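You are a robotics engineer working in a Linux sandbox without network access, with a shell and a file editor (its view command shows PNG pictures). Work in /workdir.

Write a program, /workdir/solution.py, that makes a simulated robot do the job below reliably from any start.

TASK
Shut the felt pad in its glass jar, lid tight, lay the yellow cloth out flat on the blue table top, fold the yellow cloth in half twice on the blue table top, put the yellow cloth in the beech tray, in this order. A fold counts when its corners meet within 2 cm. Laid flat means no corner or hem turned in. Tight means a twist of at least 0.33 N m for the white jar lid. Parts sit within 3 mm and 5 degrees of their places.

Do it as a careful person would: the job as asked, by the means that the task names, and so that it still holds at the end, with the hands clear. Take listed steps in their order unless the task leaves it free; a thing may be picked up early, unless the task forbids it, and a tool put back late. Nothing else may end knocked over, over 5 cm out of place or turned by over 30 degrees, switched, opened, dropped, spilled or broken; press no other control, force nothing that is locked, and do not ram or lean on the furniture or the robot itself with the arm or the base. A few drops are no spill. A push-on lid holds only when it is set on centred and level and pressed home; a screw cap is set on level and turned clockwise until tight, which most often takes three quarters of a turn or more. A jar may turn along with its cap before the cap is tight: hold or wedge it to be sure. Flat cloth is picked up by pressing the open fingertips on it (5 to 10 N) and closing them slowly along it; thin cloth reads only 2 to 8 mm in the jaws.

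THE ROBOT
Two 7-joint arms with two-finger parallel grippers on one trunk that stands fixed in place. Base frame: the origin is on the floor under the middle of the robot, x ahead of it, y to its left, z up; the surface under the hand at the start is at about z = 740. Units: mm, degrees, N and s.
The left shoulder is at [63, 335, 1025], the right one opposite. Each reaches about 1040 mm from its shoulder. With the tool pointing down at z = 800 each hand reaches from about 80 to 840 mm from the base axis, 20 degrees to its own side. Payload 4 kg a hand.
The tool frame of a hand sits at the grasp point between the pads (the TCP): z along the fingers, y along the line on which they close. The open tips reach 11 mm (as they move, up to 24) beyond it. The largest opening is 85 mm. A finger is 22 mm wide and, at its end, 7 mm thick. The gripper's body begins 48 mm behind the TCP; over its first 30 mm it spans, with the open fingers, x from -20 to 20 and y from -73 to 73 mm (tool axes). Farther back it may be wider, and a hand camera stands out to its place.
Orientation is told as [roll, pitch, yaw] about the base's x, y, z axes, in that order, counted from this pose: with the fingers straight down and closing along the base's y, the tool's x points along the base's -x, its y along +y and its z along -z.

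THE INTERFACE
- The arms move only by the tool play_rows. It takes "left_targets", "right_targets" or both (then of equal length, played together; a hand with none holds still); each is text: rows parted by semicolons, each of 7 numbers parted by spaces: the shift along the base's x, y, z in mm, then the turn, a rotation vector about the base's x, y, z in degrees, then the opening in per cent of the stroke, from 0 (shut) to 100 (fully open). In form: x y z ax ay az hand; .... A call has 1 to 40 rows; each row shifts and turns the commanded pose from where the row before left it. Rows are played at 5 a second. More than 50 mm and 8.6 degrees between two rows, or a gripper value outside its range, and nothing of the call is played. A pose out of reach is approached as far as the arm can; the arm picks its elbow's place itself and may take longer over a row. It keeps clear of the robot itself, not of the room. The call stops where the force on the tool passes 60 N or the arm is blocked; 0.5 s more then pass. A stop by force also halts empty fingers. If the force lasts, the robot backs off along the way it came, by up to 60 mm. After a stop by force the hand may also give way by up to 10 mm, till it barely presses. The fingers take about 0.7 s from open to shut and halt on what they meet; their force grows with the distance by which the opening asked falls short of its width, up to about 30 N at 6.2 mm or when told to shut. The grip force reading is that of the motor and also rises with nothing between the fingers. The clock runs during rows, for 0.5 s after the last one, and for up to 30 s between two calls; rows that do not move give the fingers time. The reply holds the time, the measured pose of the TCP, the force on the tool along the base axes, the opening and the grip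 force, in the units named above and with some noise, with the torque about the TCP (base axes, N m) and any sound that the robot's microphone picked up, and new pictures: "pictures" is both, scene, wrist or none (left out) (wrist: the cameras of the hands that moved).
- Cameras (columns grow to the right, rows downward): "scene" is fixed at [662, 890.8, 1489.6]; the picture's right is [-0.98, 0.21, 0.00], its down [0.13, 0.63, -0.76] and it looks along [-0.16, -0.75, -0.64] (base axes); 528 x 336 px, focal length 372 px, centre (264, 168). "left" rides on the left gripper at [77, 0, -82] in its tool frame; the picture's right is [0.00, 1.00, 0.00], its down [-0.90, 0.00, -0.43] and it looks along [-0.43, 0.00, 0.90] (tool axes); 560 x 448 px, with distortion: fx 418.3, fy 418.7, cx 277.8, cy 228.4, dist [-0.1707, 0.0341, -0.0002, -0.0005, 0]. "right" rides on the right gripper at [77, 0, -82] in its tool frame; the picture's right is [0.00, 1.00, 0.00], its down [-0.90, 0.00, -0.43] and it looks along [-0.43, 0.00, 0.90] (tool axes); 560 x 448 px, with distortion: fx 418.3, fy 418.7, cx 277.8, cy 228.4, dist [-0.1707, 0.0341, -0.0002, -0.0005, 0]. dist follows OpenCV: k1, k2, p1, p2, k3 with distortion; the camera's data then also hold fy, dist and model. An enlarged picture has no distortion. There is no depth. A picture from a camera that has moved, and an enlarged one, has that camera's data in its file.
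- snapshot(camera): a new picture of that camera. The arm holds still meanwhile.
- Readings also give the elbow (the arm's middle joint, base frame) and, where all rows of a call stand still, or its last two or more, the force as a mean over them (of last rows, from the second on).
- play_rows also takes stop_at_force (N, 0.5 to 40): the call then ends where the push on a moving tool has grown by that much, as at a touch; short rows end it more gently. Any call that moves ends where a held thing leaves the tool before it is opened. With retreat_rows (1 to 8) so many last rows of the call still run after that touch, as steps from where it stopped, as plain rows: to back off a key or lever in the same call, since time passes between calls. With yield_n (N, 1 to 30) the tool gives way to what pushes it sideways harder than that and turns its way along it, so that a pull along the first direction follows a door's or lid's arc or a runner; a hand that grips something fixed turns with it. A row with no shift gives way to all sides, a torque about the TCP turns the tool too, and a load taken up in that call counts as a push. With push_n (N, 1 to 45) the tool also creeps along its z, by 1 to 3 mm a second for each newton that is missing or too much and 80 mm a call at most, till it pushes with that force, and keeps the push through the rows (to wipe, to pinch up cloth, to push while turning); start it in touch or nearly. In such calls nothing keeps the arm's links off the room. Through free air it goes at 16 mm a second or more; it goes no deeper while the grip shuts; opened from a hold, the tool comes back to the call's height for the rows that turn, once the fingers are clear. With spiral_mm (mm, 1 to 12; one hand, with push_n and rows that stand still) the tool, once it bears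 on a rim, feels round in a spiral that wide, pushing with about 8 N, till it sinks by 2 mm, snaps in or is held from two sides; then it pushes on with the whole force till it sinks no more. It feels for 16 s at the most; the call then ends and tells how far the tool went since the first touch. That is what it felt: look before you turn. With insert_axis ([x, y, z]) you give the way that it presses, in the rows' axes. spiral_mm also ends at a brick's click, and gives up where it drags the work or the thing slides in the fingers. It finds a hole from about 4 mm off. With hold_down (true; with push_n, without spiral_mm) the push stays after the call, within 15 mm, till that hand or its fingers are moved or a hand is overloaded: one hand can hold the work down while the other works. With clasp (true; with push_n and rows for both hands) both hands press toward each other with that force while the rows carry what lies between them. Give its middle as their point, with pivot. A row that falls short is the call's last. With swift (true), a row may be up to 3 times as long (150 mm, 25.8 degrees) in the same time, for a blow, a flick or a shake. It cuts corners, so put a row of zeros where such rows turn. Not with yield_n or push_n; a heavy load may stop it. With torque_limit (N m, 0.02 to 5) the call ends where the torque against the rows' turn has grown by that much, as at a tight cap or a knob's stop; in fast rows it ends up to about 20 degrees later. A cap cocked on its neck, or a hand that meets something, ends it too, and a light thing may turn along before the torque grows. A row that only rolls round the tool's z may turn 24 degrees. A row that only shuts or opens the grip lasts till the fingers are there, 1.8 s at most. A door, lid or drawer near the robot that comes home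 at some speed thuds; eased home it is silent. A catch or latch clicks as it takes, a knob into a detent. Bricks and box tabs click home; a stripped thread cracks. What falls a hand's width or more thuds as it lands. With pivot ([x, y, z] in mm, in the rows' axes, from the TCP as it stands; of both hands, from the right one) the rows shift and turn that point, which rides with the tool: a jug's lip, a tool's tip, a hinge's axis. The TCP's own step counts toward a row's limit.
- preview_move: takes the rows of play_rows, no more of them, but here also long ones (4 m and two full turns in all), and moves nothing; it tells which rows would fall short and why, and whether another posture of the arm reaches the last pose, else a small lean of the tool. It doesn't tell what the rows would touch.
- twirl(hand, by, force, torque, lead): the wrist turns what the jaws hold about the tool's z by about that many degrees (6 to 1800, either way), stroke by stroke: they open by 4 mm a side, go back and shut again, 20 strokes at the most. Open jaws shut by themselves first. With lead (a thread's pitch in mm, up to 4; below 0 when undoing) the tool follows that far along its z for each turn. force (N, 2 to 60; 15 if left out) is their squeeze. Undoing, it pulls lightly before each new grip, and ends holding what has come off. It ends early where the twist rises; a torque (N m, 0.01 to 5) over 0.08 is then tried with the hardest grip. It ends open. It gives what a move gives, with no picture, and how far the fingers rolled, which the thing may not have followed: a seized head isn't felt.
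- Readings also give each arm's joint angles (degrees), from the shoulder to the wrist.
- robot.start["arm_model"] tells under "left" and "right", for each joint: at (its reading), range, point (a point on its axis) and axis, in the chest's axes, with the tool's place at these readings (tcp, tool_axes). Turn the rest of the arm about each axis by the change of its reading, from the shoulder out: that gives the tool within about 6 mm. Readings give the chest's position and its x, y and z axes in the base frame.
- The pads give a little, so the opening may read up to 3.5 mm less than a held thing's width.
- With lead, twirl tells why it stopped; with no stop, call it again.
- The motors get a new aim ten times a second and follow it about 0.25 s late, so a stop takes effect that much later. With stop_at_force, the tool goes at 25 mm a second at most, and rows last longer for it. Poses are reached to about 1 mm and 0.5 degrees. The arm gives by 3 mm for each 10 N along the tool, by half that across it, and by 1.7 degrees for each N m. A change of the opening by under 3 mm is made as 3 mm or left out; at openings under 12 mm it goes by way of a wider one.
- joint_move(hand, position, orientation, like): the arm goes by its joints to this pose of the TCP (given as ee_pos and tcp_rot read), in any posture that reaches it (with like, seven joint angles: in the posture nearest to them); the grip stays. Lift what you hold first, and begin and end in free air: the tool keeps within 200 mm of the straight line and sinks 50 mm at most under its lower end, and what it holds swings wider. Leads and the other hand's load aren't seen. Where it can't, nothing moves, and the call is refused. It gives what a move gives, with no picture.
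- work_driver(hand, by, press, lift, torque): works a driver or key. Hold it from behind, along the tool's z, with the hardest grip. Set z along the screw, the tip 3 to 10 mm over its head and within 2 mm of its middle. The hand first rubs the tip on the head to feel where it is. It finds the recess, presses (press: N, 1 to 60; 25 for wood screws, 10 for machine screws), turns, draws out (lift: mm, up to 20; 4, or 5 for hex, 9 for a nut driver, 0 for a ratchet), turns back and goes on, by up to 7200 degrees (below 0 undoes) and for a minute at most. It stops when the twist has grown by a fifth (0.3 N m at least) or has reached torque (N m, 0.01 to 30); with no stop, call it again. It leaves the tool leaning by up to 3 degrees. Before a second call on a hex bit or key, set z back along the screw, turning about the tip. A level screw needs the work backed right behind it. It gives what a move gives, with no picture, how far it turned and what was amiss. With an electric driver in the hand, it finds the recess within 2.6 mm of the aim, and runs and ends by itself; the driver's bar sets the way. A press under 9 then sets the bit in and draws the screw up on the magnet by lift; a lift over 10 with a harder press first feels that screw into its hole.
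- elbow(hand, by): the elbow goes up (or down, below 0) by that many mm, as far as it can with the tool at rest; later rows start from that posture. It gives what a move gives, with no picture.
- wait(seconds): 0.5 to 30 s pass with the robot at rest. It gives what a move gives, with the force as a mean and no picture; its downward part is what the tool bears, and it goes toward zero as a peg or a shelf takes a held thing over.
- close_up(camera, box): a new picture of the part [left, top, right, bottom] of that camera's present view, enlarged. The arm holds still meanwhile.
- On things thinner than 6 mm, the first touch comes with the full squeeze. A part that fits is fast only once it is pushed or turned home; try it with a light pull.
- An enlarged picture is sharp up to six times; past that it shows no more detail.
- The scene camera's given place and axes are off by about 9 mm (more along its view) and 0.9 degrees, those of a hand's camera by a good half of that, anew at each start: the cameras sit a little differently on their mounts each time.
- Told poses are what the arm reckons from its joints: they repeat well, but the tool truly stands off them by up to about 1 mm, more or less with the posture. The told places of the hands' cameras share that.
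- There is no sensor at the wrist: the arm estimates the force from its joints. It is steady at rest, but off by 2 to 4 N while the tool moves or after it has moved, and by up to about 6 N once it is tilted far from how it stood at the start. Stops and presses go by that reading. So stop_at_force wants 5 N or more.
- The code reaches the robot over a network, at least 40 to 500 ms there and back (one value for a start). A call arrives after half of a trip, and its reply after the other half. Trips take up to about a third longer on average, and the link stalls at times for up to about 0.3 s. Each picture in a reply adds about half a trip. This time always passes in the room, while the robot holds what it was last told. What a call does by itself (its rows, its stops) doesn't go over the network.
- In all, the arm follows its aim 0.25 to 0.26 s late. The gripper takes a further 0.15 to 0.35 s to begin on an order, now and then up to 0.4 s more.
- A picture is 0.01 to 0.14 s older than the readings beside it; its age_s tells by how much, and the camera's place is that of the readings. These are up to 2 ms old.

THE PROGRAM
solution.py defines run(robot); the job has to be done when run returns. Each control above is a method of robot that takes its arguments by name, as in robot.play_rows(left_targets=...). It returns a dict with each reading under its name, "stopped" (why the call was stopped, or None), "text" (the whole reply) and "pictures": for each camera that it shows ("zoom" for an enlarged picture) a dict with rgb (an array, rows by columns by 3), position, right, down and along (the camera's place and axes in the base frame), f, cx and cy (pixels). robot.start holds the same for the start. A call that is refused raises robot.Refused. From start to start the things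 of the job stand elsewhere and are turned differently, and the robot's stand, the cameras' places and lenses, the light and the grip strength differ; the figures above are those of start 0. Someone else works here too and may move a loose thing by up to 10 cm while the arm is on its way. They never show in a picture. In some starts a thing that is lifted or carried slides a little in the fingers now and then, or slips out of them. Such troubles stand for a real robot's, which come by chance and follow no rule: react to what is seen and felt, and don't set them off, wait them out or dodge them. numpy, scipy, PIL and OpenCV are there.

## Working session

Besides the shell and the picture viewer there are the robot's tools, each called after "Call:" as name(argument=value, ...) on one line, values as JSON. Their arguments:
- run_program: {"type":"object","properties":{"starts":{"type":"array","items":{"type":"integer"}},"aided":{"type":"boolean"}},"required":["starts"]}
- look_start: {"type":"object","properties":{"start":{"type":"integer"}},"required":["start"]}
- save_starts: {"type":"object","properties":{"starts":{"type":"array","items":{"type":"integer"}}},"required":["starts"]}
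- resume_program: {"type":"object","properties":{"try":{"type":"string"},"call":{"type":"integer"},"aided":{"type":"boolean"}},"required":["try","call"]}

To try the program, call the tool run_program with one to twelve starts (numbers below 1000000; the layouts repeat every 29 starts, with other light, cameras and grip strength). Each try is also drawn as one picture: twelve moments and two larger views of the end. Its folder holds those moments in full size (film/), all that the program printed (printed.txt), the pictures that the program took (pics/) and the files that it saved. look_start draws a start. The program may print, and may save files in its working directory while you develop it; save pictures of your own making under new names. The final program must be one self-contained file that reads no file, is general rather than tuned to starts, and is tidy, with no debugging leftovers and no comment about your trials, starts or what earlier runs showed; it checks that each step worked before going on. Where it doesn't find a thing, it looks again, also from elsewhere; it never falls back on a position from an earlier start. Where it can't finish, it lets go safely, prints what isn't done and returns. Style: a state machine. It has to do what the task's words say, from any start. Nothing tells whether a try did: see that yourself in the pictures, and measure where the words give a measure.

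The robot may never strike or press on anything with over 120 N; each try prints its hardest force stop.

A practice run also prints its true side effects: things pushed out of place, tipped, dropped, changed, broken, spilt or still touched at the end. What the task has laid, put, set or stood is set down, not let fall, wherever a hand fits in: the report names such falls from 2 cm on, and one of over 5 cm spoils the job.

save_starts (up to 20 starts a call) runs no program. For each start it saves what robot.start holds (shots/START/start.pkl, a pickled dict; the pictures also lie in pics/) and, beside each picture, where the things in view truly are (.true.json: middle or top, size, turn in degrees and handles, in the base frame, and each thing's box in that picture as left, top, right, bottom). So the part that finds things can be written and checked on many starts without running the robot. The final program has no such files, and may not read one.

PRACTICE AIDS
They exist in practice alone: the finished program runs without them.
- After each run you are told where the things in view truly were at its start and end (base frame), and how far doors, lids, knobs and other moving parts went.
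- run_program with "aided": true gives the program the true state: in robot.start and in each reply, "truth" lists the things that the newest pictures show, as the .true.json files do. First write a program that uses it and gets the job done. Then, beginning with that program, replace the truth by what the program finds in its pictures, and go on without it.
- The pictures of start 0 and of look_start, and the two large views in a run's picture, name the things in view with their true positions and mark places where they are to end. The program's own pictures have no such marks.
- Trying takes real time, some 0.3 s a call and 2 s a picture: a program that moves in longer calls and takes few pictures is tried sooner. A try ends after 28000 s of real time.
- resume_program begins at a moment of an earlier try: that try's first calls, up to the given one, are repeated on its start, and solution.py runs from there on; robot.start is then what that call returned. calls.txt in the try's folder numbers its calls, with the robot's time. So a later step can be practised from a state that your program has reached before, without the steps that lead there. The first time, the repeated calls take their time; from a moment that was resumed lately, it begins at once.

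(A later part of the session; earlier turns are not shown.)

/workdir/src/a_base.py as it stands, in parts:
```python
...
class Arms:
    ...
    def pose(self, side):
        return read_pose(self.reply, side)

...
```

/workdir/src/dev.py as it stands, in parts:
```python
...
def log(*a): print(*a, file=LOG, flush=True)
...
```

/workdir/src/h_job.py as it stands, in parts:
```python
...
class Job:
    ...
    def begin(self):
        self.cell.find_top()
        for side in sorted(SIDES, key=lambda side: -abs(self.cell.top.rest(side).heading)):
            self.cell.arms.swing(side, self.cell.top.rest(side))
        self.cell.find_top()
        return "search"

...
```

```bash
cd /workdir && cat tools/sum.py tools/show.py tools/v10.py tools/v0.py | head -150; python tools/sum.py 025
```

```text
import sys,glob,re,pickle,numpy as np
from scipy.spatial.distance import pdist
# compact story of the cloth part of each run
for d in sorted(sum([glob.glob(f'/workdir/runs/{a}*' if 'start' not in a else f'/workdir/runs/{a}') for a in sys.argv[1:]],[]),key=lambda d:int(d.split('start')[1])):
    out=[]; state=''
    for l in open(d+'/log.txt'):
        if l.startswith('STATE'):
            s=l.split()[1]
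            if s!=state and s not in('begin','calibrate','stand_jar'): out.append(f"<{s[:6]} {float(l.split()[3][2:]):.0f}>")
            state=s
        elif 'LOOK' in l:
            m=re.search(r'share ([\d.]+).*flat (\w+).*miss (\S+)',l); t=re.search(r'q (\[\[.*\]\])',l)
            o=f"{float(m[1]):.2f}"+('F' if m[2]=='True' else '')
            if t and state!='flatten':
                q=np.array(eval(t[1]),float); D=np.sort(pdist(q[:,:2]))
                o+=f"(est {m[3]} true {D[0]:.0f},{D[1]:.0f})" if state=='second_fold' else f"(est {m[3]} true max {D[-1]:.0f})"
            out.append(o)
        elif 'PLAN' in l:
            m=re.search(r'fold (\w+) span (\d+)->([\d.]+) cost (\d+) turn (\S+) way (\S+)',l)
            out.append(f"[{'FOLD ' if m[1]=='True' else ''}{m[2]}{'S' if float(m[3]) else ''} t{m[5]} w{m[6]}]")
        elif 'PULL' in l: out.append('PULL' if 'True' in l else 'nopull')
        elif l.startswith('PRINT'): out.append('!'+l[6:].strip()[:60]+'!')
        elif 'left the tool' in l and out[-1]!='LOST': out.append('LOST')
        elif l.startswith('Traceback'): out.append('EXC')
    print(d.split('/')[-1][:3],d.split('start')[1],' '.join(out))
# show.py run[:from[:to]] ... : top views of the looks with the plans
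exec(open('/workdir/tools/v0.py').read())
def tile(r,plan,name,W=int(os.environ.get('W',300))):
    T=Table(*r['top']); v=View(r['view']['picture'],r['view']['mount'],r['view']['cast'])
    sc=560/W; O=Outline(r['points']); c=T.point(T.local(O.middle)[0],0); H=int(520/sc)
    uu,vv=np.meshgrid((np.arange(W)-W/2)*sc,(H/2-np.arange(H))*sc); xy=c+uu[...,None]*T.u+vv[...,None]*T.v
    im=np.clip(v.sample(v.picture['rgb'],xy,TOP+2)*1.35,0,255).astype(np.uint8)[:,:,::-1].copy()
    px=lambda p:(int((p[:2]-c)@T.u/sc+W/2),int(H/2-(p[:2]-c)@T.v/sc))
    t=r['truth'].get('yellow cloth')
    if t:
        for p in np.array(t['own_corners']): cv2.circle(im,px(p),5,(0,0,255) if p[2]<748 else (255,0,255),1)
    if plan:
        for s,(p,cl) in plan['holds'].items():
            cv2.line(im,px(p-cl*(GATHER+25)),px(p+cl*(25-GATHER)),(255,255,255),1); cv2.putText(im,s[0],px(p),0,0.45,(0,255,0),1)
        cv2.arrowedLine(im,px(plan['edge']),px(plan['edge']+plan['way']*50),(255,255,0),1)
    cv2.putText(im,f"{name} n{r['n']} {O.share:.2f}"+(' S' if plan and plan['span'] else '')+(' F' if plan and plan['fold'] else ''),(2,12),0,0.42,(255,255,255),1)
    return im
if __name__=='__main__':
    tiles=[]
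    for a in sys.argv[1:]:
        run,*rng=a.split(':'); R=pickle.load(open(f'/workdir/runs/{run}/rec.pkl','rb'))
        L=[(r,R[i+1] if i+1<len(R) and R[i+1]['kind']=='plan' else None) for i,r in enumerate(R) if r['kind']=='look']
        L=L[int(rng[0]) if rng and rng[0] else 0:int(rng[1]) if len(rng)>1 else None]
        tiles+=[tile(r,p,run.split('start')[1]) for r,p in L]
    grid(tiles,int(os.environ.get('C',5)))
exec(open('/workdir/tools/v0.py').read())
import re
def P(m): return Pose(np.array(m[0].split(),float),float(m[1]),np.array(m[2].split(),float))
for f in sorted(glob.glob('/workdir/runs/02[1-9]_*/log.txt')):
    last={}; L=open(f).read().split('\n')
    for i,l in enumerate(L):
        for h,*m in re.findall(r'\|([lr]) \[([^\]]*)\] h(\S+) l\[([^\]]*)\]',l): last['left' if h=='l' else 'right']=P(m)
        if l.startswith('      !') and ('would meet' in l or 'leant' in l) and len(last)==2:
            B={s:postures(s,[last[s]])[2][0] for s in SIDES}
            D=cdist(B['left'],B['right'])-RADII[:,None]-RADII; a,b=np.unravel_index(D.argmin(),D.shape)
            pole=min((np.hypot(B[s][:,0],B[s][:,1])-RADII).min() for s in SIDES)
            sh=min((np.linalg.norm(B[s]-SHOULDER[OTHER[s]],axis=1)-RADII).min() for s in SIDES)
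            print(f.split('/')[-2],L[i-1][:28].ljust(28),f'gap {D.min():.0f} balls {a},{b} pole {pole:.0f} shoulder {sh:.0f}',re.findall(r'meet the (\w+)',l),re.findall(r'row (\d+) \(',l),re.findall(r'short by ([\d.]+)',l), 'LEANT' if 'leant' in l else '')
import pickle,json,glob,os,sys,numpy as np,cv2
for f in os.environ.get('SRC','a_base.py b_view.py c_shape.py d_plan.py').split(): exec(open('/workdir/src/'+f).read())
np.set_printoptions(precision=2, suppress=True, linewidth=200)
def pic(f):
    p=json.load(open(f[:-4]+'.json')); p['rgb']=cv2.imread(f)[:,:,::-1].copy(); return p
def truth(s):
    T={}
    for f in glob.glob(f'/workdir/shots/{s}/pics/*.true.json'):
        for t in json.load(open(f))['things']: T[t['name']]=t
    return T
LAY=json.load(open('/workdir/tools/layouts.json'))
def view(f,mount=np.zeros(6)):
    p=pic(f); c=View(p).colour_cast(); return View(p,mount,cast=c if c is not None else (0,0))
def ttable(s):
    t=LAY[str(s%29)]['blue table top']; u=ray(t['yaw']); c=np.array(t['top'][:2],float)
    return Table(c,u if left_of(u)@c>0 else -u,np.array([492,229.]))
def old_looks():
    import re
    for f in sorted(glob.glob('/workdir/runs/01[45]_*/log.txt')):
        d=os.path.dirname(f); s=int(d.split('start')[-1])
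        P=[f for f in sorted(glob.glob(d+'/pics/*_left.png')) if os.path.exists(f.replace('_left','_scene')) and not os.path.exists(f.replace('_left','_right'))]
        M=re.findall(r'CLOTH (look\d|fold1) (\[\[.*\]\]) open ([\d.]+)',open(f).read())
        for p,m in zip(P,M): yield s,p,np.array(json.loads(m[1]),float),float(m[2]),m[0]
def draw(O,T,q=None,size=300,scale=2.0,marks=()):
    xy=Patch(O.middle,T.u,np.full(2,size*scale/2)).grid(scale)[:size,:size]
    im=O.view.sample(O.view.picture['rgb'],xy,TOP+2).astype(np.uint8)[::-1,:,::-1].copy()
    px=lambda p:(int((p[:2]-O.middle)@T.u/scale+size/2),int(size/2-(p[:2]-O.middle)@T.v/scale))
    for p in O.points[::3]: cv2.circle(im,px(p),0,(0,0,0),-1)
    if q is not None:
        for k,p in enumerate(q): cv2.circle(im,px(p),5,(0,0,255) if p[2]<747 else (255,0,255),1)
    return im,px
def grid(tiles,cols,out='/workdir/out/m.png'):
    tiles=list(tiles)
    while len(tiles)%cols: tiles.append(tiles[0]*0)
    cv2.imwrite(out,np.vstack([np.hstack(tiles[i:i+cols]) for i in range(0,len(tiles),cols)]))
025 4 <search 17> <pad 85> <lid 115> <tighte 165> <park 221> <flatte 240> 0.24 [114S t-55 w-180] 0.28 [240 t-9 w-180] 0.35 [129 t36 w0] 0.37 [258 t81 w-180] 0.77 [266 t-91 w-180] !flatten: a hand fell short of its aim! !flatten: a hand fell short of its aim! 0.77 [278 t-92 w-180] 0.72 [289 t10 w0] 0.90 nopull [233S t2 w0] 0.87 nopull [311 t-0 w-180]
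025 7 <search 16> <pad 73> <lid 131> <tighte 204> !tighten: joint_move was refused: it found no way there; noth! <search 214> <tighte 231> !tighten: joint_move was refused: it found no way there; noth! <search 239> <tighte 255> !tighten: joint_move was refused: it found no way there; noth! <search 263> <tighte 279> !tighten: joint_move was refused: it found no way there; noth! <search 287> <tighte 302> !tighten: joint_move was refused: it found no way there; noth! <search 310> !Not done: the lid is not tight; the cloth has not lain flat;!
025 8 <search 17> <pad 73> <lid 107> <tighte 179> !tighten: the jar has been moved! <search 212> <tighte 227> <park 329> <flatte 350> 0.21 [145S t-111 w90] 0.37 [291 t-24 w-90] 0.42 [310 t52 w90] 0.52 [307 t55 w-90] 0.90 nopull [330 t-4 w90] 0.93 nopull [319 t84 w90] 0.94 nopull [329 t89 w90]
025 10 <search 14> <pad 88> <lid 118> <tighte 175> <park 242> <flatte 263> 0.26 [203S t-59 w-180] 0.47 [176 t36 w0] 0.59 [313 t-86 w-180] 0.50 [285 t16 w0] 0.96 nopull [331 t-85 w-180] 0.89 PULL 1.00 [349 t3 w0] 0.94 nopull [315 t2 w-180]
025 13 <search 16> <pad 70> <lid 104> <tighte 158> !tighten: the jar has been moved! <search 189> <tighte 205> <park 258> <flatte 278> 0.21 [155S t55 w90] 0.47 [210 t93 w90] 0.45 [157 t131 w90] 0.74 [313 t85 w90] 0.94 nopull [317 t90 w90] 0.99 nopull [354 t2 w-90] 0.93 nopull [344 t-0 w90] 0.96 nopull [343 t0 w-90] 0.94 nopull [351 t1 w90]
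025 15 <search 13> !calibrate: a hand fell short of its aim! <search 73> !calibrate: a hand fell short of its aim! <search 111> !calibrate: a hand fell short of its aim! <search 150> !Not done: the pad is not in the jar; the lid is not tight; t!
025 16 <search 16> !calibrate: a hand fell short of its aim! <search 65> !calibrate: a hand fell short of its aim! <search 102> !calibrate: a hand fell short of its aim! <search 141> !Not done: the pad is not in the jar; the lid is not tight; t!
025 17 <search 16> <pad 69> <lid 101> <tighte 150> <park 212> <flatte 231> 0.21 [129S t-16 w-90] 0.38 [248 t54 w90] 0.50 [298 t-22 w-180] 0.89 nopull [328 t83 w90] 0.82 nopull [316 t5 w-90] 0.85 nopull [325 t89 w90] 0.94 nopull [324 t-0 w-90] 0.94 nopull [318 t-0 w90] 0.91 PULL 0.97 [336 t-1 w-90]
025 18 <search 16> <pad 67> <lid 95> <tighte 165> <park 252> <flatte 271> 0.28 [214S t65 w-90] LOST 0.34 [307 t112 w90] 0.46 [280 t-56 w-90] 0.56 [313 t10 w-180] 0.97 PULL 1.02F [FOLD 354 t1 w90] <second 545> 0.51(est 1 true 1,4) [FOLD 155 t91 w90] <stow 593> 0.26(est 7 true max 13) [0 t32 w124] 0.27(est 15 true max 7) !The job is done.!
025 20 <search 16> <pad 70> LOST !pad: stopped in row 7 (left hand): the held thing left the t! <search 97> <pad 113> <lid 136> <tighte 185> <park 246> <flatte 264> 0.23 [131S t62 w90] 0.51 [189 t8 w-180] 0.82 nopull [321 t5 w-90] 0.92 nopull [352 t-0 w90] 0.94 nopull [352 t-5 w90] 0.90 nopull [348 t6 w-90] 0.95 nopull [356 t-0 w90] 0.97 nopull [322 t89 w90] 0.94 nopull [332 t7 w90] 0.92 nopull [343 t-94 w90]
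025 22 <search 17> <pad 87> <lid 117> <tighte 163> <park 242> <flatte 261> 0.21 [167S t-33 w-180] 0.36 [267 t35 w0] 0.71 [188 t-18 w-180] LOST 0.33 [168S t-60 w0] 0.51 [281 t-40 w-180] 0.98 nopull [305 t-4 w-180] 0.99 nopull [314 t0 w-180] 0.96 nopull [317 t-8 w-180] !flatten: a hand fell short of its aim! 0.96 [323 t-9 w-180] !flatten: a hand fell short of its aim!
025 24 <search 15> <pad 66> <lid 97> <tighte 165> <park 222> <flatte 241> 0.26 [182S t-14 w-180] 0.51 [334 t10 w0] 0.93 nopull [325 t-91 w-180] 0.97 PULL 1.01F [FOLD 334 t91 w90] <second 455> 0.51(est 6 true 2,9) [FOLD 166 t-2 w-180] <stow 500> !stow: a hand fell short of its aim! 0.26(est 5 true max 16) [0 t-11 w169] 0.24(est 22 true max 43) !The job is done.!
```

```bash
cd /workdir && C=6 W=260 python tools/show.py 025_start13:4 025_start20:3 025_start17:3 025_start8:4 && python tools/v10.py
```

```text
021_start12 [100] 311.5s 19r travel<look gap -15 balls 14,9 pole 173 shoulder 308 ['other'] ['1'] ['16.0'] 
021_start22 [139] 477.0s 26r travel<pinc gap -30 balls 9,11 pole 144 shoulder 235 ['other', 'other'] ['23', '23'] ['22.0'] 
021_start22 [140] 479.1s 2r travel<pinch gap -30 balls 9,11 pole 146 shoulder 232 ['other', 'other'] ['2', '2'] ['12.0', '18'] 
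021_start22 [141] 481.8s 5r let_go<make_ gap -38 balls 9,11 pole 145 shoulder 230 [] [] [] LEANT
021_start22 [142] 482.9s 6r let_go<make_ gap -37 balls 9,11 pole 142 shoulder 226 ['other'] ['1'] ['14.0'] LEANT
021_start22 [143] 483.9s 22r travel<look gap -38 balls 9,11 pole 142 shoulder 226 ['other'] ['1'] ['11.0'] LEANT
021_start22 [144] 488.8s 21r travel<look gap 600 balls 10,10 pole 311 shoulder 635 [] [] [] LEANT
021_start22 [176] 595.8s 37r travel<pinc gap 45 balls 9,11 pole 135 shoulder 235 ['other'] ['32'] ['29.0'] 
021_start22 [177] 597.3s 3r travel<pinch gap 41 balls 9,11 pole 133 shoulder 234 ['other'] ['1'] ['17.0'] 
021_start4 [140] 460.7s 3r release<lay_ gap 5 balls 9,10 pole 76 shoulder 77 ['other'] ['1'] ['18.0'] 
021_start4 [141] 461.6s 25r travel<look gap 3 balls 9,10 pole 76 shoulder 77 ['other'] ['1'] ['35.0'] 
025_start15 [22] 70.6s 13r travel<calibr gap 56 balls 10,5 pole 16 shoulder 80 ['other'] ['3'] ['6.0'] 
025_start15 [23] 71.6s 7r travel<calibra gap 56 balls 10,5 pole 16 shoulder 79 ['robot'] ['1'] ['21.0'] 
025_start15 [32] 107.9s 13r travel<calib gap 56 balls 10,5 pole 16 shoulder 81 ['other'] ['3'] ['9.0'] 
025_start15 [33] 108.8s 7r travel<calibr gap 58 balls 10,5 pole 20 shoulder 82 ['robot'] ['1'] ['21.0'] 
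025_start15 [42] 147.4s 13r travel<calib gap 59 balls 10,5 pole 19 shoulder 82 ['other'] ['3'] ['8.0'] 
025_start15 [43] 148.2s 7r travel<calibr gap 59 balls 10,5 pole 19 shoulder 82 ['robot'] ['1'] ['21.0'] 
025_start16 [15] 61.5s 13r travel<calibr gap 68 balls 10,9 pole 37 shoulder 70 ['other'] ['10'] ['20.0'] 
025_start16 [16] 62.7s 1r travel<calibra gap 68 balls 10,9 pole 37 shoulder 70 ['other'] ['1'] ['19.0'] 
025_start16 [25] 99.2s 12r travel<calibr gap 66 balls 10,9 pole 37 shoulder 69 ['other'] ['9'] ['24.0'] 
025_start16 [26] 100.4s 1r travel<calibr gap 67 balls 10,9 pole 37 shoulder 70 ['robot'] ['1'] ['24.0'] 
025_start16 [35] 137.8s 12r travel<calib gap 68 balls 10,9 pole 38 shoulder 71 ['other'] ['9'] ['24.0'] 
025_start16 [36] 138.9s 1r travel<calibr gap 67 balls 10,9 pole 38 shoulder 71 ['other'] ['1'] ['24.0'] 
025_start20 [101] 326.6s 21r travel<pres gap -16 balls 4,5 pole 192 shoulder 349 ['other'] ['17'] ['23.0'] 
025_start22 [148] 495.8s 26r travel<pres gap -23 balls 9,11 pole 119 shoulder 201 ['other'] ['22'] ['26.0'] 
025_start22 [183] 614.4s 8r pinch<lay_do gap 30 balls 6,9 pole 244 shoulder 461 [] [] [] LEANT
025_start22 [184] 618.4s 12r follow<lay_ gap 48 balls 6,16 pole 176 shoulder 416 [] [] [] LEANT
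025_start22 [195] 650.5s 22r travel<pres gap 33 balls 6,17 pole 239 shoulder 480 ['other'] ['18'] ['32.0'] 
025_start22 [196] 652.2s 2r travel<press gap 37 balls 6,17 pole 238 shoulder 469 ['other'] ['1'] ['8.0'] 
025_start22 [198] 656.3s 6r let_go<make_ gap 38 balls 6,17 pole 237 shoulder 470 ['other'] ['1'] ['10.0'] 
025_start22 [202] 671.8s 22r travel<pres gap 34 balls 6,17 pole 235 shoulder 469 ['other'] ['18'] ['25.0'] 
025_start22 [203] 675.4s 2r travel<press gap 39 balls 6,17 pole 235 shoulder 463 ['other'] ['1'] ['7.0'] 
025_start22 [205] 679.2s 6r let_go<make_ gap 41 balls 6,17 pole 235 shoulder 464 ['other'] ['1'] ['15.0'] 
025_start24 [91] 316.7s 12r follow<lay_d gap 56 balls 10,9 pole 64 shoulder 53 ['other'] ['2'] ['21.0'] 
025_start24 [114] 380.8s 25r travel<look gap -24 balls 10,9 pole 72 shoulder 97 ['other'] ['1'] ['41.0'] 
025_start24 [157] 500.1s 3r release<lay_ gap 45 balls 10,9 pole 60 shoulder 49 ['other'] ['1', '1'] ['24.0'] 
025_start24 [158] 500.9s 25r travel<look gap 41 balls 10,9 pole 63 shoulder 53 ['other'] ['1'] ['37.0'] 
025_start24 [159] 502.2s 23r travel<look gap 40 balls 10,9 pole 62 shoulder 53 ['other'] ['1'] ['45.0'] 
025_start24 [161] 505.1s 6r let_go<make_ gap 43 balls 10,9 pole 62 shoulder 53 ['other'] ['1'] ['18.0'] 
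025_start24 [162] 505.9s 25r travel<look gap 43 balls 10,9 pole 62 shoulder 53 ['other'] ['1'] ['40.0'] 
025_start4 [140] 458.3s 24r travel<pres gap -26 balls 9,16 pole 217 shoulder 357 ['other'] ['19'] ['24.0'] 
025_start4 [141] 461.6s 3r travel<press gap -10 balls 9,16 pole 208 shoulder 366 ['other'] ['3'] ['12.0'] 
025_start4 [143] 466.8s 6r let_go<make_ gap -7 balls 9,16 pole 209 shoulder 365 ['other'] ['1'] ['12.0'] 
025_start4 [144] 467.7s 20r travel<look gap -12 balls 9,16 pole 210 shoulder 364 ['other'] ['1'] ['37.0'] 
025_start4 [145] 469.0s 19r travel<look gap -15 balls 9,16 pole 210 shoulder 363 ['other'] ['1'] ['41.0'] 
025_start4 [147] 471.6s 6r let_go<make_ gap -9 balls 9,16 pole 211 shoulder 362 ['other'] ['1'] ['14.0'] 
025_start4 [148] 472.4s 20r travel<look gap -14 balls 9,16 pole 211 shoulder 361 ['other'] ['1'] ['25.0'] 
025_start4 [152] 492.1s 24r travel<pres gap -12 balls 9,16 pole 235 shoulder 372 ['other'] ['20'] ['13.0'] 
025_start4 [181] 571.6s 21r travel<look gap 13 balls 9,11 pole 111 shoulder 184 ['other'] ['1'] ['15.0'] 
025_start4 [185] 589.7s 26r travel<pres gap 17 balls 9,11 pole 106 shoulder 188 ['other'] ['22'] ['8.0'] 
025_start4 [199] 622.8s 3r release<lay_ gap 13 balls 9,10 pole 110 shoulder 160 ['other'] ['3'] ['21.0'] 
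025_start4 [200] 623.7s 23r travel<look gap 11 balls 9,10 pole 110 shoulder 163 ['other'] ['1'] ['21.0'] 
```

View /workdir/out/m.png

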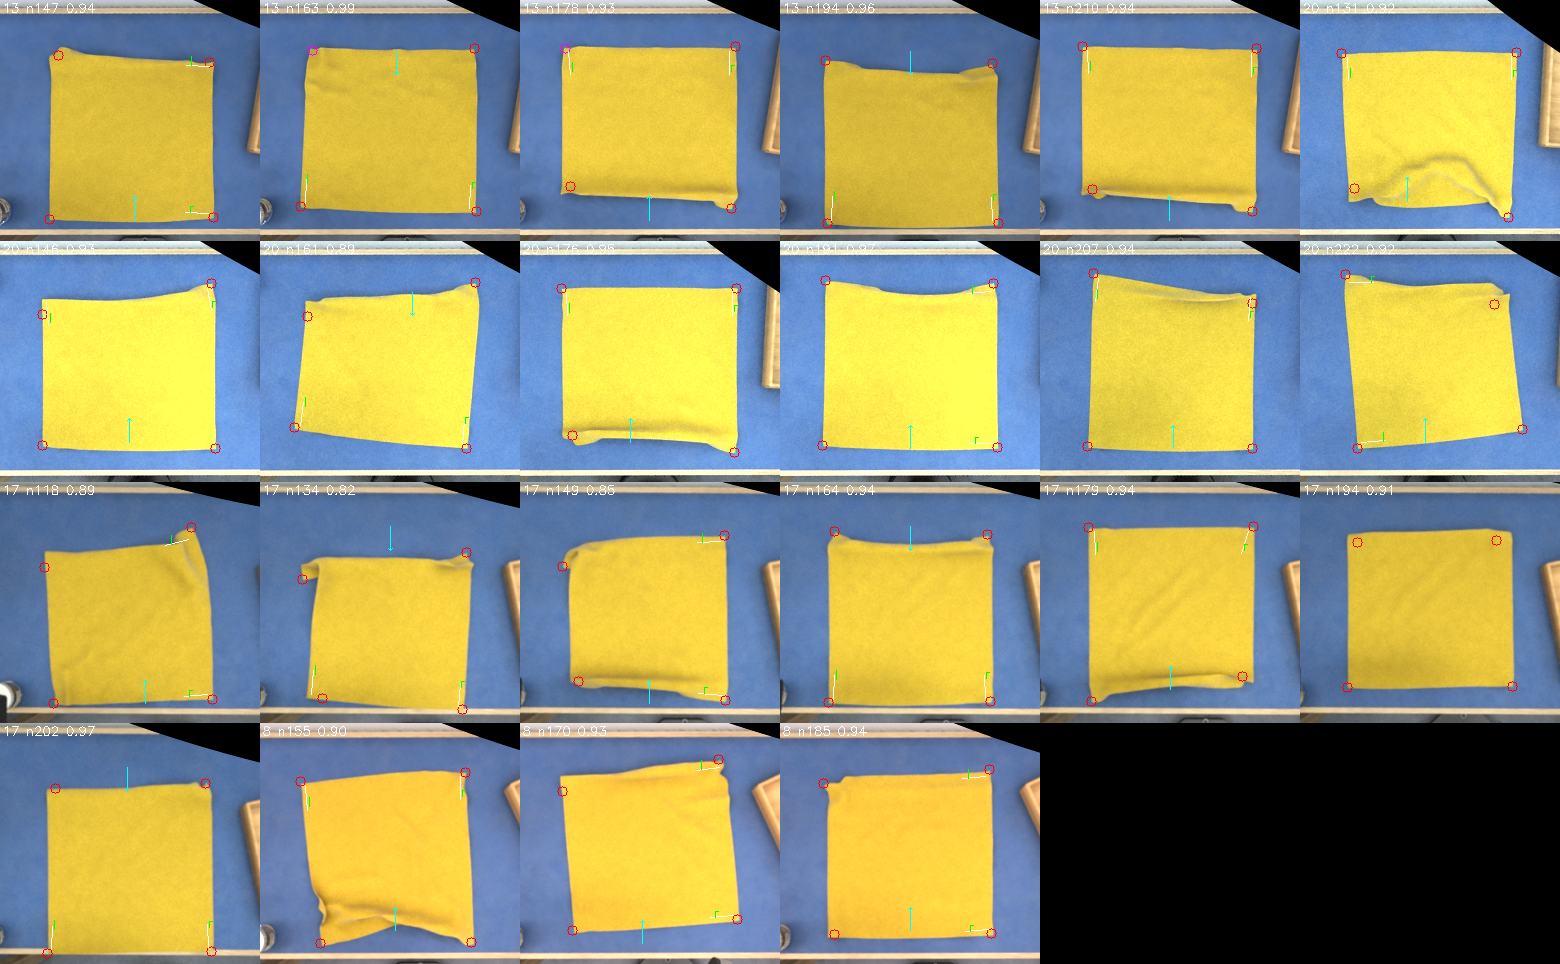

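```bash
cd /workdir && cat tools/b.sh && cat > src/exp5.py <<'EOF'

def main(robot):
    job = Job(robot); job.begin(); a = job.cell.arms
    def pv(name, **k):
        t = time.time()
        try: r = robot._r.preview_move(**k)
        except Exception as e: log(name, 'EXC', repr(e)); return
        log('==', name, f'{time.time()-t:.2f}s', {x: y for x, y in r.items() if x != 'text'}); log(r['text'])
    L, R = a.pose('left'), a.pose('right'); log(L, R)
    pv('ok', left_targets='100 -200 -100 0 0 0 100; 0 0 50 0 0 -60 50')
    pv('far', left_targets='100 -200 -100 0 0 0 100; 600 0 0 0 0 0 100; -600 0 0 0 0 0 100')
    pv('meet', left_targets='100 -300 -100 0 0 0 100; 0 -250 0 0 0 0 100; 0 250 0 0 0 0 100', right_targets='100 300 -100 0 0 0 100; 0 250 0 0 0 0 100; 0 -250 0 0 0 0 100')
    pv('spin', left_targets='0 0 0 0 0 120 100; 0 0 0 0 0 120 100; 0 0 0 0 0 -240 100')
    pv('long', left_targets='; '.join(['0 -190 0 0 0 20 100; 0 190 0 0 0 -20 100'] * 10), right_targets='; '.join(['0 190 0 0 0 20 100; 0 -190 0 0 0 -20 100'] * 10))
    pv('toolong', left_targets='; '.join(['0 -300 0 0 0 20 100; 0 300 0 0 0 -20 100'] * 10))
    pv('table', left_targets='100 -200 -400 0 0 0 100')
    r = robot.wait(seconds=0.5); log(r['text'])
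    log(json.dumps(robot.start['arm_model'])[:1500])
EOF
tools/b.sh dev.py exp5.py
```

```text
#!/bin/bash
# build: b.sh [extra files...]
cd /workdir/src; cat [a-h]_*.py "$@" > ../solution.py; cd ..; python -m py_compile solution.py && python -m pyflakes solution.py 2>/dev/null | grep -v "imported but\|redefinition" | head; wc -l solution.py; date
1885 solution.py
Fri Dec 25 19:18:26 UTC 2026
```

Call:
run_program(starts=[0], aided=true)

```text
start 0: the program ran to its end; ended at 21 s after 11 calls; force stops 0; side effects: none; picture: runs/026_start0/film.png
truly, at the start (base frame, mm): glass jar middle [453.0, 191.0, 770.0], turned -68.0 degrees; felt pad middle [549.0, 279.0, 752.0], turned -8.0 degrees; white jar lid middle [563.0, 424.0, 747.0], turned -176.0 degrees; yellow cloth middle [593.0, 35.0, 763.0], its own corners [[574.0, 23.0, 741.0], [547.0, -93.0, 741.0], [671.0, 83.0, 741.0], [580.0, 193.0, 741.0]], 27% lying open; cloth tray top [573.0, -310.0, 746.0], turned -62.0 degrees; beech tray middle [573.0, -310.0, 757.0], turned -62.0 degrees
truly, at the end (base frame, mm): glass jar middle [453.0, 191.0, 770.0], turned -68.0 degrees; felt pad middle [549.0, 279.0, 752.0], turned -8.0 degrees; white jar lid middle [563.0, 424.0, 747.0], turned -176.0 degrees; yellow cloth middle [593.0, 35.0, 763.0], its own corners [[574.0, 23.0, 741.0], [547.0, -93.0, 741.0], [671.0, 83.0, 741.0], [580.0, 193.0, 741.0]], 27% lying open; cloth tray top [573.0, -310.0, 746.0], turned -62.0 degrees; beech tray middle [573.0, -310.0, 757.0], turned -62.0 degrees; slotted holder middle [315.0, 782.0, 750.0], turned -90.0 degrees
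```

```bash
cd /workdir && cat runs/026_*/log.txt | cut -c1-1500
```

```text
STATE begin n=0 t=0 real=0
[1] 8.1s joint_move swing<begin  |r [ 412.1 -508.4 1060.2] h-27 l[0 0] F[ 0.3 -1.7  0.3] Mz-0.05 gap 85.1/0
[2] 16.7s joint_move swing<begin  |l [ 416.5  499.4 1060.1] h25 l[0 0] F[1.2 0.5 0.5] Mz0.02 gap 85.1/0
[3] Nones snapshot view<find_top {'camera': 'scene'}
Pose(p=array([ 416.5,  499.4, 1060.1]), heading=25.099999999999998, lean=array([0., 0.]), cost=0.0) Pose(p=array([ 412.2, -508.3, 1060.1]), heading=-26.400000000000023, lean=array([-0. , -0.1]), cost=0.0)
== ok 0.29s {'stopped': None, 'every row is in reach': '', 'truth': [{'name': 'glass jar', 'centre': [453.0, 191.0, 770.0], 'size': [58.0, 58.0, 60.0], 'yaw': -68.0, 'tilt': 0, 'foot_top_z': [740.0, 800.0]}, {'name': 'felt pad', 'centre': [549.0, 279.0, 752.0], 'size': [34.0, 34.0, 24.0], 'yaw': -8.0, 'tilt': 0, 'foot_top_z': [740.0, 764.0]}, {'name': 'white jar lid', 'centre': [563.0, 424.0, 747.0], 'size': [59.0, 58.0, 14.0], 'yaw': -176.0, 'tilt': 0, 'foot_top_z': [740.0, 754.0]}, {'name': 'yellow cloth', 'centre': [593.0, 35.0, 763.0], 'corners': [[489.0, 34.0, 748.0], [547.0, -93.0, 741.0], [691.0, -13.0, 752.0], [612.0, 189.0, 751.0]], 'top_z': 806.0, 'own_corners': [[574.0, 23.0, 741.0], [547.0, -93.0, 741.0], [671.0, 83.0, 741.0], [580.0, 193.0, 741.0]], 'lies_open': 0.27}, {'name': 'cloth tray', 'top': [573.0, -310.0, 746.0], 'size': [234.0, 244.0], 'yaw': -62.0}, {'name': 'beech tray', 'centre': [573.0, -310.0, 757.0], 'size': [250.0, 260.0, 35.0], 'yaw': -62.0, 'tilt': 0, 'foot_top_z': [740.0, 775.0]}, {'name': 'slotted holder', 'centre': [315.0, 782.0, 750.0], 'size': [208.0, 130.0, 21.0], 'yaw': -90.0, 'tilt': 0, 'foot_top_z': [740.0, 761.0]}], 'pictures': {}}
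every row is in reach
== far 0.58s {'stopped': None, 'left hand would fall short': 'row 2, 3 (row 2: joint 4 at its end (1 is at the shoulder); short by 362.0 mm and 0.0 degrees; another posture of the arm reaches the last pose)', 'truth': [{'name': 'glass jar', 'centre': [453.0, 191.0, 770.0], 'size': [58.0, 58.0, 60.0], 'yaw': -68.0, 'tilt': 0, 'foot_top_z': [740.0, 800.0]}, {'name': 'felt pad', 'centre': [549.0, 279.0, 752.0], 'size': [34.0, 34.0, 24.0], 'yaw': -8.0, 'tilt': 0, 'foot_top_z': [740.0, 764.0]}, {'name': 'white jar lid', 'centre': [563.0, 424.0, 747.0], 'size': [59.0, 58.0, 14.0], 'yaw': -176.0, 'tilt': 0, 'foot_top_z': [740.0, 754.0]}, {'name': 'yellow cloth', 'centre': [593.0, 35.0, 763.0], 'corners': [[489.0, 34.0, 748.0], [547.0, -93.0, 741.0], [691.0, -13.0, 752.0], [612.0, 189.0, 751.0]], 'top_z': 806.0, 'own_corners': [[574.0, 23.0, 741.0], [547.0, -93.0, 741.0], [671.0, 83.0, 741.0], [580.0, 193.0, 741.0]], 'lies_open': 0.27}, {'name': 'cloth tray', 'top': [573.0, -310.0, 746.0], 'size': [234.0, 244.0], 'yaw': -62.0}, {'name': 'beech tray', 'centre': [573.0, -310.0, 757.0], 'size': [250.0, 260.0, 35.0], 'yaw': -62.0, 'tilt': 0, 'foot_top_z': [740.0, 775.0]}, {'name': 'slotted holder', 'centre': [315.0, 782.0, 750.0], 'size': [208.0, 130.0, 21.0], 'yaw': -90.0, 'tilt': 0, 'foot_top_z': [740.0, 761.0]}], 'pictures': {}}
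left hand would fall short: row 2, 3 (row 2: joint 4 at its end (1 is at the shoulder); short by 362.0 mm and 0.0 degrees; another posture of the arm reaches the last pose)
== meet 1.22s {'stopped': None, 'left hand would fall short': 'row 2 (row 2: the arm would meet the other arm; short by 89.0 mm and 0.0 degrees; another posture of the arm reaches the last pose)', 'right hand would fall short': 'row 2 (row 2: the arm would meet the other arm; short by 89.0 mm and 0.0 degrees; another posture of the arm reaches the last pose)', 'truth': [{'name': 'glass jar', 'centre': [453.0, 191.0, 770.0], 'size': [58.0, 58.0, 60.0], 'yaw': -68.0, 'tilt': 0, 'foot_top_z': [740.0, 800.0]}, {'name': 'felt pad', 'centre': [549.0, 279.0, 752.0], 'size': [34.0, 34.0, 24.0], 'yaw': -8.0, 'tilt': 0, 'foot_top_z': [740.0, 764.0]}, {'name': 'white jar lid', 'centre': [563.0, 424.0, 747.0], 'size': [59.0, 58.0, 14.0], 'yaw': -176.0, 'tilt': 0, 'foot_top_z': [740.0, 754.0]}, {'name': 'yellow cloth', 'centre': [593.0, 35.0, 763.0], 'corners': [[489.0, 34.0, 748.0], [547.0, -93.0, 741.0], [691.0, -13.0, 752.0], [612.0, 189.0, 751.0]], 'top_z': 806.0, 'own_corners': [[574.0, 23.0, 741.0], [547.0, -93.0, 741.0], [671.0, 83.0, 741.0], [580.0, 193.0, 741.0]], 'lies_open': 0.27}, {'name': 'cloth tray', 'top': [573.0, -310.0, 746.0], 'size': [234.0, 244.0], 'yaw': -62.0}, {'name': 'beech tray', 'centre': [573.0, -310.0, 757.0], 'size': [250.0, 260.0, 35.0], 'yaw': -62.0, 'tilt': 0, 'foot_top_z': [740.0, 775.0]}, {'name': 'slotted holder', 'centre': [315.0, 782.0, 750.0], 'size': [208.0, 130.0, 21.0], 'yaw': -90.0, 'tilt': 0, 'foot_top_z': [740.0, 761.0]}], 'pictures': {}}
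left hand would fall short: row 2 (row 2: the arm would meet the other arm; short by 89.0 mm and 0.0 degrees; another posture of the arm reaches the last pose)
right hand would fall short: row 2 (row 2: the arm would meet the other arm; short by 89.0 mm and 0.0 degrees; another posture of the arm reaches the last pose)
== spin 0.29s {'stopped': None, 'every row is in reach': '', 'truth': [{'name': 'glass jar', 'centre': [453.0, 191.0, 770.0], 'size': [58.0, 58.0, 60.0], 'yaw': -68.0, 'tilt': 0, 'foot_top_z': [740.0, 800.0]}, {'name': 'felt pad', 'centre': [549.0, 279.0, 752.0], 'size': [34.0, 34.0, 24.0], 'yaw': -8.0, 'tilt': 0, 'foot_top_z': [740.0, 764.0]}, {'name': 'white jar lid', 'centre': [563.0, 424.0, 747.0], 'size': [59.0, 58.0, 14.0], 'yaw': -176.0, 'tilt': 0, 'foot_top_z': [740.0, 754.0]}, {'name': 'yellow cloth', 'centre': [593.0, 35.0, 763.0], 'corners': [[489.0, 34.0, 748.0], [547.0, -93.0, 741.0], [691.0, -13.0, 752.0], [612.0, 189.0, 751.0]], 'top_z': 806.0, 'own_corners': [[574.0, 23.0, 741.0], [547.0, -93.0, 741.0], [671.0, 83.0, 741.0], [580.0, 193.0, 741.0]], 'lies_open': 0.27}, {'name': 'cloth tray', 'top': [573.0, -310.0, 746.0], 'size': [234.0, 244.0], 'yaw': -62.0}, {'name': 'beech tray', 'centre': [573.0, -310.0, 757.0], 'size': [250.0, 260.0, 35.0], 'yaw': -62.0, 'tilt': 0, 'foot_top_z': [740.0, 775.0]}, {'name': 'slotted holder', 'centre': [315.0, 782.0, 750.0], 'size': [208.0, 130.0, 21.0], 'yaw': -90.0, 'tilt': 0, 'foot_top_z': [740.0, 761.0]}], 'pictures': {}}
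every row is in reach
== long 1.00s {'stopped': None, 'every row is in reach': '', 'truth': [{'name': 'glass jar', 'centre': [453.0, 191.0, 770.0], 'size': [58.0, 58.0, 60.0], 'yaw': -68.0, 'tilt': 0, 'foot_top_z': [740.0, 800.0]}, {'name': 'felt pad', 'centre': [549.0, 279.0, 752.0], 'size': [34.0, 34.0, 24.0], 'yaw': -8.0, 'tilt': 0, 'foot_top_z': [740.0, 764.0]}, {'name': 'white jar lid', 'centre': [563.0, 424.0, 747.0], 'size': [59.0, 58.0, 14.0], 'yaw': -176.0, 'tilt': 0, 'foot_top_z': [740.0, 754.0]}, {'name': 'yellow cloth', 'centre': [593.0, 35.0, 763.0], 'corners': [[489.0, 34.0, 748.0], [547.0, -93.0, 741.0], [691.0, -13.0, 752.0], [612.0, 189.0, 751.0]], 'top_z': 806.0, 'own_corners': [[574.0, 23.0, 741.0], [547.0, -93.0, 741.0], [671.0, 83.0, 741.0], [580.0, 193.0, 741.0]], 'lies_open': 0.27}, {'name': 'cloth tray', 'top': [573.0, -310.0, 746.0], 'size': [234.0, 244.0], 'yaw': -62.0}, {'name': 'beech tray', 'centre': [573.0, -310.0, 757.0], 'size': [250.0, 260.0, 35.0], 'yaw': -62.0, 'tilt': 0, 'foot_top_z': [740.0, 775.0]}, {'name': 'slotted holder', 'centre': [315.0, 782.0, 750.0], 'size': [208.0, 130.0, 21.0], 'yaw': -90.0, 'tilt': 0, 'foot_top_z': [740.0, 761.0]}], 'pictures': {}}
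every row is in reach
toolong EXC Refused('row 14 goes too far')
== table 0.22s {'stopped': None, 'every row is in reach': '', 'truth': [{'name': 'glass jar', 'centre': [453.0, 191.0, 770.0], 'size': [58.0, 58.0, 60.0], 'yaw': -68.0, 'tilt': 0, 'foot_top_z': [740.0, 800.0]}, {'name': 'felt pad', 'centre': [549.0, 279.0, 752.0], 'size': [34.0, 34.0, 24.0], 'yaw': -8.0, 'tilt': 0, 'foot_top_z': [740.0, 764.0]}, {'name': 'white jar lid', 'centre': [563.0, 424.0, 747.0], 'size': [59.0, 58.0, 14.0], 'yaw': -176.0, 'tilt': 0, 'foot_top_z': [740.0, 754.0]}, {'name': 'yellow cloth', 'centre': [593.0, 35.0, 763.0], 'corners': [[489.0, 34.0, 748.0], [547.0, -93.0, 741.0], [691.0, -13.0, 752.0], [612.0, 189.0, 751.0]], 'top_z': 806.0, 'own_corners': [[574.0, 23.0, 741.0], [547.0, -93.0, 741.0], [671.0, 83.0, 741.0], [580.0, 193.0, 741.0]], 'lies_open': 0.27}, {'name': 'cloth tray', 'top': [573.0, -310.0, 746.0], 'size': [234.0, 244.0], 'yaw': -62.0}, {'name': 'beech tray', 'centre': [573.0, -310.0, 757.0], 'size': [250.0, 260.0, 35.0], 'yaw': -62.0, 'tilt': 0, 'foot_top_z': [740.0, 775.0]}, {'name': 'slotted holder', 'centre': [315.0, 782.0, 750.0], 'size': [208.0, 130.0, 21.0], 'yaw': -90.0, 'tilt': 0, 'foot_top_z': [740.0, 761.0]}], 'pictures': {}}
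every row is in reach
[4] 20.9s wait main<run {'seconds': 0.5}
clock: 20.9
left_ee_pos: [416.4, 499.5, 1060.0]
left_tcp_rot: [0.0, -0.1, -154.9]
left_contact_force: [1.3, 0.6, 0.3]
left_mean force: [1.24, 0.53, 0.41]
left_moment: [-0.1, -0.04, 0.03]
left_finger_gap: 85.1
left_grasp_force: 0.2
left_joint angles: [-24.8, 12.0, 1.1, 90.3, -0.2, 77.8, 0.8]
left_elbow: [136.9, 372.0, 1436.1]
right_ee_pos: [412.2, -508.3, 1060.1]
right_tcp_rot: [0.1, 0.0, 153.6]
right_contact_force: [0.0, -0.9, -0.4]
right_mean force: [-0.04, -0.91, -0.31]
right_moment: [0.12, -0.03, -0.07]
right_finger_gap: 85.1
right_grasp_force: 0.0
right_joint angles: [-25.5, 12.0, 1.8, 90.3, -0.3, 77.8, 1.0]
right_elbow: [136.9, -373.0, 1436.1]
chest position: [-0.1, -0.1, 1024.8]
chest axes: [[1.0, 0.0, 0.0], [0.0, 1.0, 0.0], [0.0, 0.0, 1.0]]
{"left": {"at": [32.1, 23.89, 62.41, 77.39, -20.99, 90.95, -152.22], "range": [[-175.0, 175.0], [-126.0, 126.0], [-175.0, 175.0], [2.0, 145.0], [-175.0, 175.0], [-117.0, 117.0], [-175.0, 175.0]], "point": [[60.0, 330.0, -128.4], [62.9, 334.6, 0.0], [138.4, 294.7, 192.4], [213.4, 244.2, 382.4], [400.6, 336.1, 383.6], [494.3, 385.3, 385.4], [494.4, 385.2, 217.9]], "axis": [[0.0, 0.0, -1.0], [0.5314, 0.8471, 0.0], [0.343, -0.2152, 0.9144], [-0.4404, 0.823, 0.3589], [0.8846, 0.4661, 0.0166], [-0.4662, 0.8847, 0.0008], [-0.0004, 0.0007, -1.0]], "slides": [false, false, false, false, false, false, false], "tcp": [494.3, 385.3, 75.9], "tool_axes": [[-1.0, 0.0, 0.0004], [0.0, 1.0, 0.0007], [-0.0004, 0.0007, -1.0]]}, "right": {"at": [-1.82, 31.73, -40.25, 73.81, 19.99, 81.4, 143.04], "range": [[-175.0, 175.0], [-126.0, 126.0], [-175.0, 175.0], [2.0, 145.0], [-175.0, 175.0], [-117.0, 117.0], [-175.0, 175.0]], "point": [[60.0, -330.0, -128.4], [59.8, -335.4, 0.0], [170.2, -345.3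, 178.9], [277.5, -343.8, 360.0], [438.6, -214.6, 331.3], [522.2, -151.4, 315.5], [522.0, -150.9, 148.1]], "axis": [[0.0, 0.0, 1.0], [0.0317, 0.9995, 0.0], [-0.5257, 0.0167, -0.8505], [-0.5251, 0.7803, 0.3399], [-0.7893, -0.5958, 0.1484], [-0.6022, 0.7983, 0.0018], [0.0002, -0.0021, 1.0]], "slides": [false, false, false, false, false, false, false], "tcp": [522.0, -150.6, 6.0], "tool_axes": [[-1.0, -0.0012, 0.0002], [-0.0012, 1.0, 0.0021], [-0.0002, 0.0021, -1.0]]}}
END 20.9 real 14
```

```bash
cd /workdir && grep STATE runs/025_start13/log.txt | tr '\n' ';' ; echo; sed -n '/n=194/,/n=210/p' runs/025_start13/log.txt | cut -c1-250 | head -40; grep -h "n=162\|\[16[23]\]" -A3 runs/025_start10/log.txt | cut -c1-260 | head
```

```text
STATE begin n=0 t=0 real=0;STATE search n=3 t=16.3 real=10;STATE calibrate n=7 t=29.3 real=24;STATE stand_jar n=12 t=48.6 real=43;STATE calibrate n=12 t=48.6 real=43;STATE pad n=18 t=70.5 real=64;STATE pad n=31 t=104.1 real=97;STATE lid n=31 t=104.1 real=97;STATE tighten n=45 t=157.8 real=171;STATE search n=53 t=188.9 real=193;STATE tighten n=58 t=205.0 real=210;STATE park n=74 t=258.5 real=268;STATE flatten n=81 t=278.2 real=286;STATE flatten n=99 t=324.4 real=406;STATE flatten n=114 t=373.2 real=518;STATE flatten n=129 t=423.1 real=642;STATE flatten n=144 t=469.4 real=726;STATE flatten n=160 t=512.9 real=825;STATE flatten n=175 t=557.7 real=906;STATE flatten n=191 t=602.1 real=977;STATE flatten n=207 t=650.0 real=1053;STATE flatten n=223 t=697.7 real=1126;
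[162] 561.6s 26r travel<look {'pictures': 'wrist'} |l [ 367.   515.  1244.9] h30 l[24 14] F[-0.3  0.6 -2.8] Mz-0.29 gap 85.2/0
  LOOK share 0.996 whole True flat False sides [374. 349. 372. 353.] miss None TRUE open 1.0 top 754.0 q [[712, 586, 741], [465, 830, 754], [192, 593, 741], [430, 336, 741]] sides [347, 361, 350, 376] diag 520,495
[163] Nones close_up _look<flatten {'camera': 'left', 'box': [109, 27, 423, 359]}
  PLAN fold False span 349->0.0 cost 102 turn 3 way 0 edge [-294  -26] l[ -2 151] cl177 tilt16 r[ -23 -197] cl175 tilt16
[164] 574.6s 26r travel<press  |l [682.8 602.2 834.4] h42 l[12 11] F[ 0.2  0.9 -1.3] Mz-0.16 gap 49.9/0 |r [417.5 371.5 833.3] h39 l[12 10] F[ 0.   1.5 -0.7] Mz-0.09 gap 49.9/0
[165] 575.8s 2r press<pinch  |l [682.7 603.  776.3] h42 l[12 11] F[0.8 1.6 0.3] Mz-0.11 gap 49.9/0 |r [417.9 372.9 775.7] h40 l[12 10] F[-0.8  1.5  0.8] Mz0.03 gap 49.9/0
```

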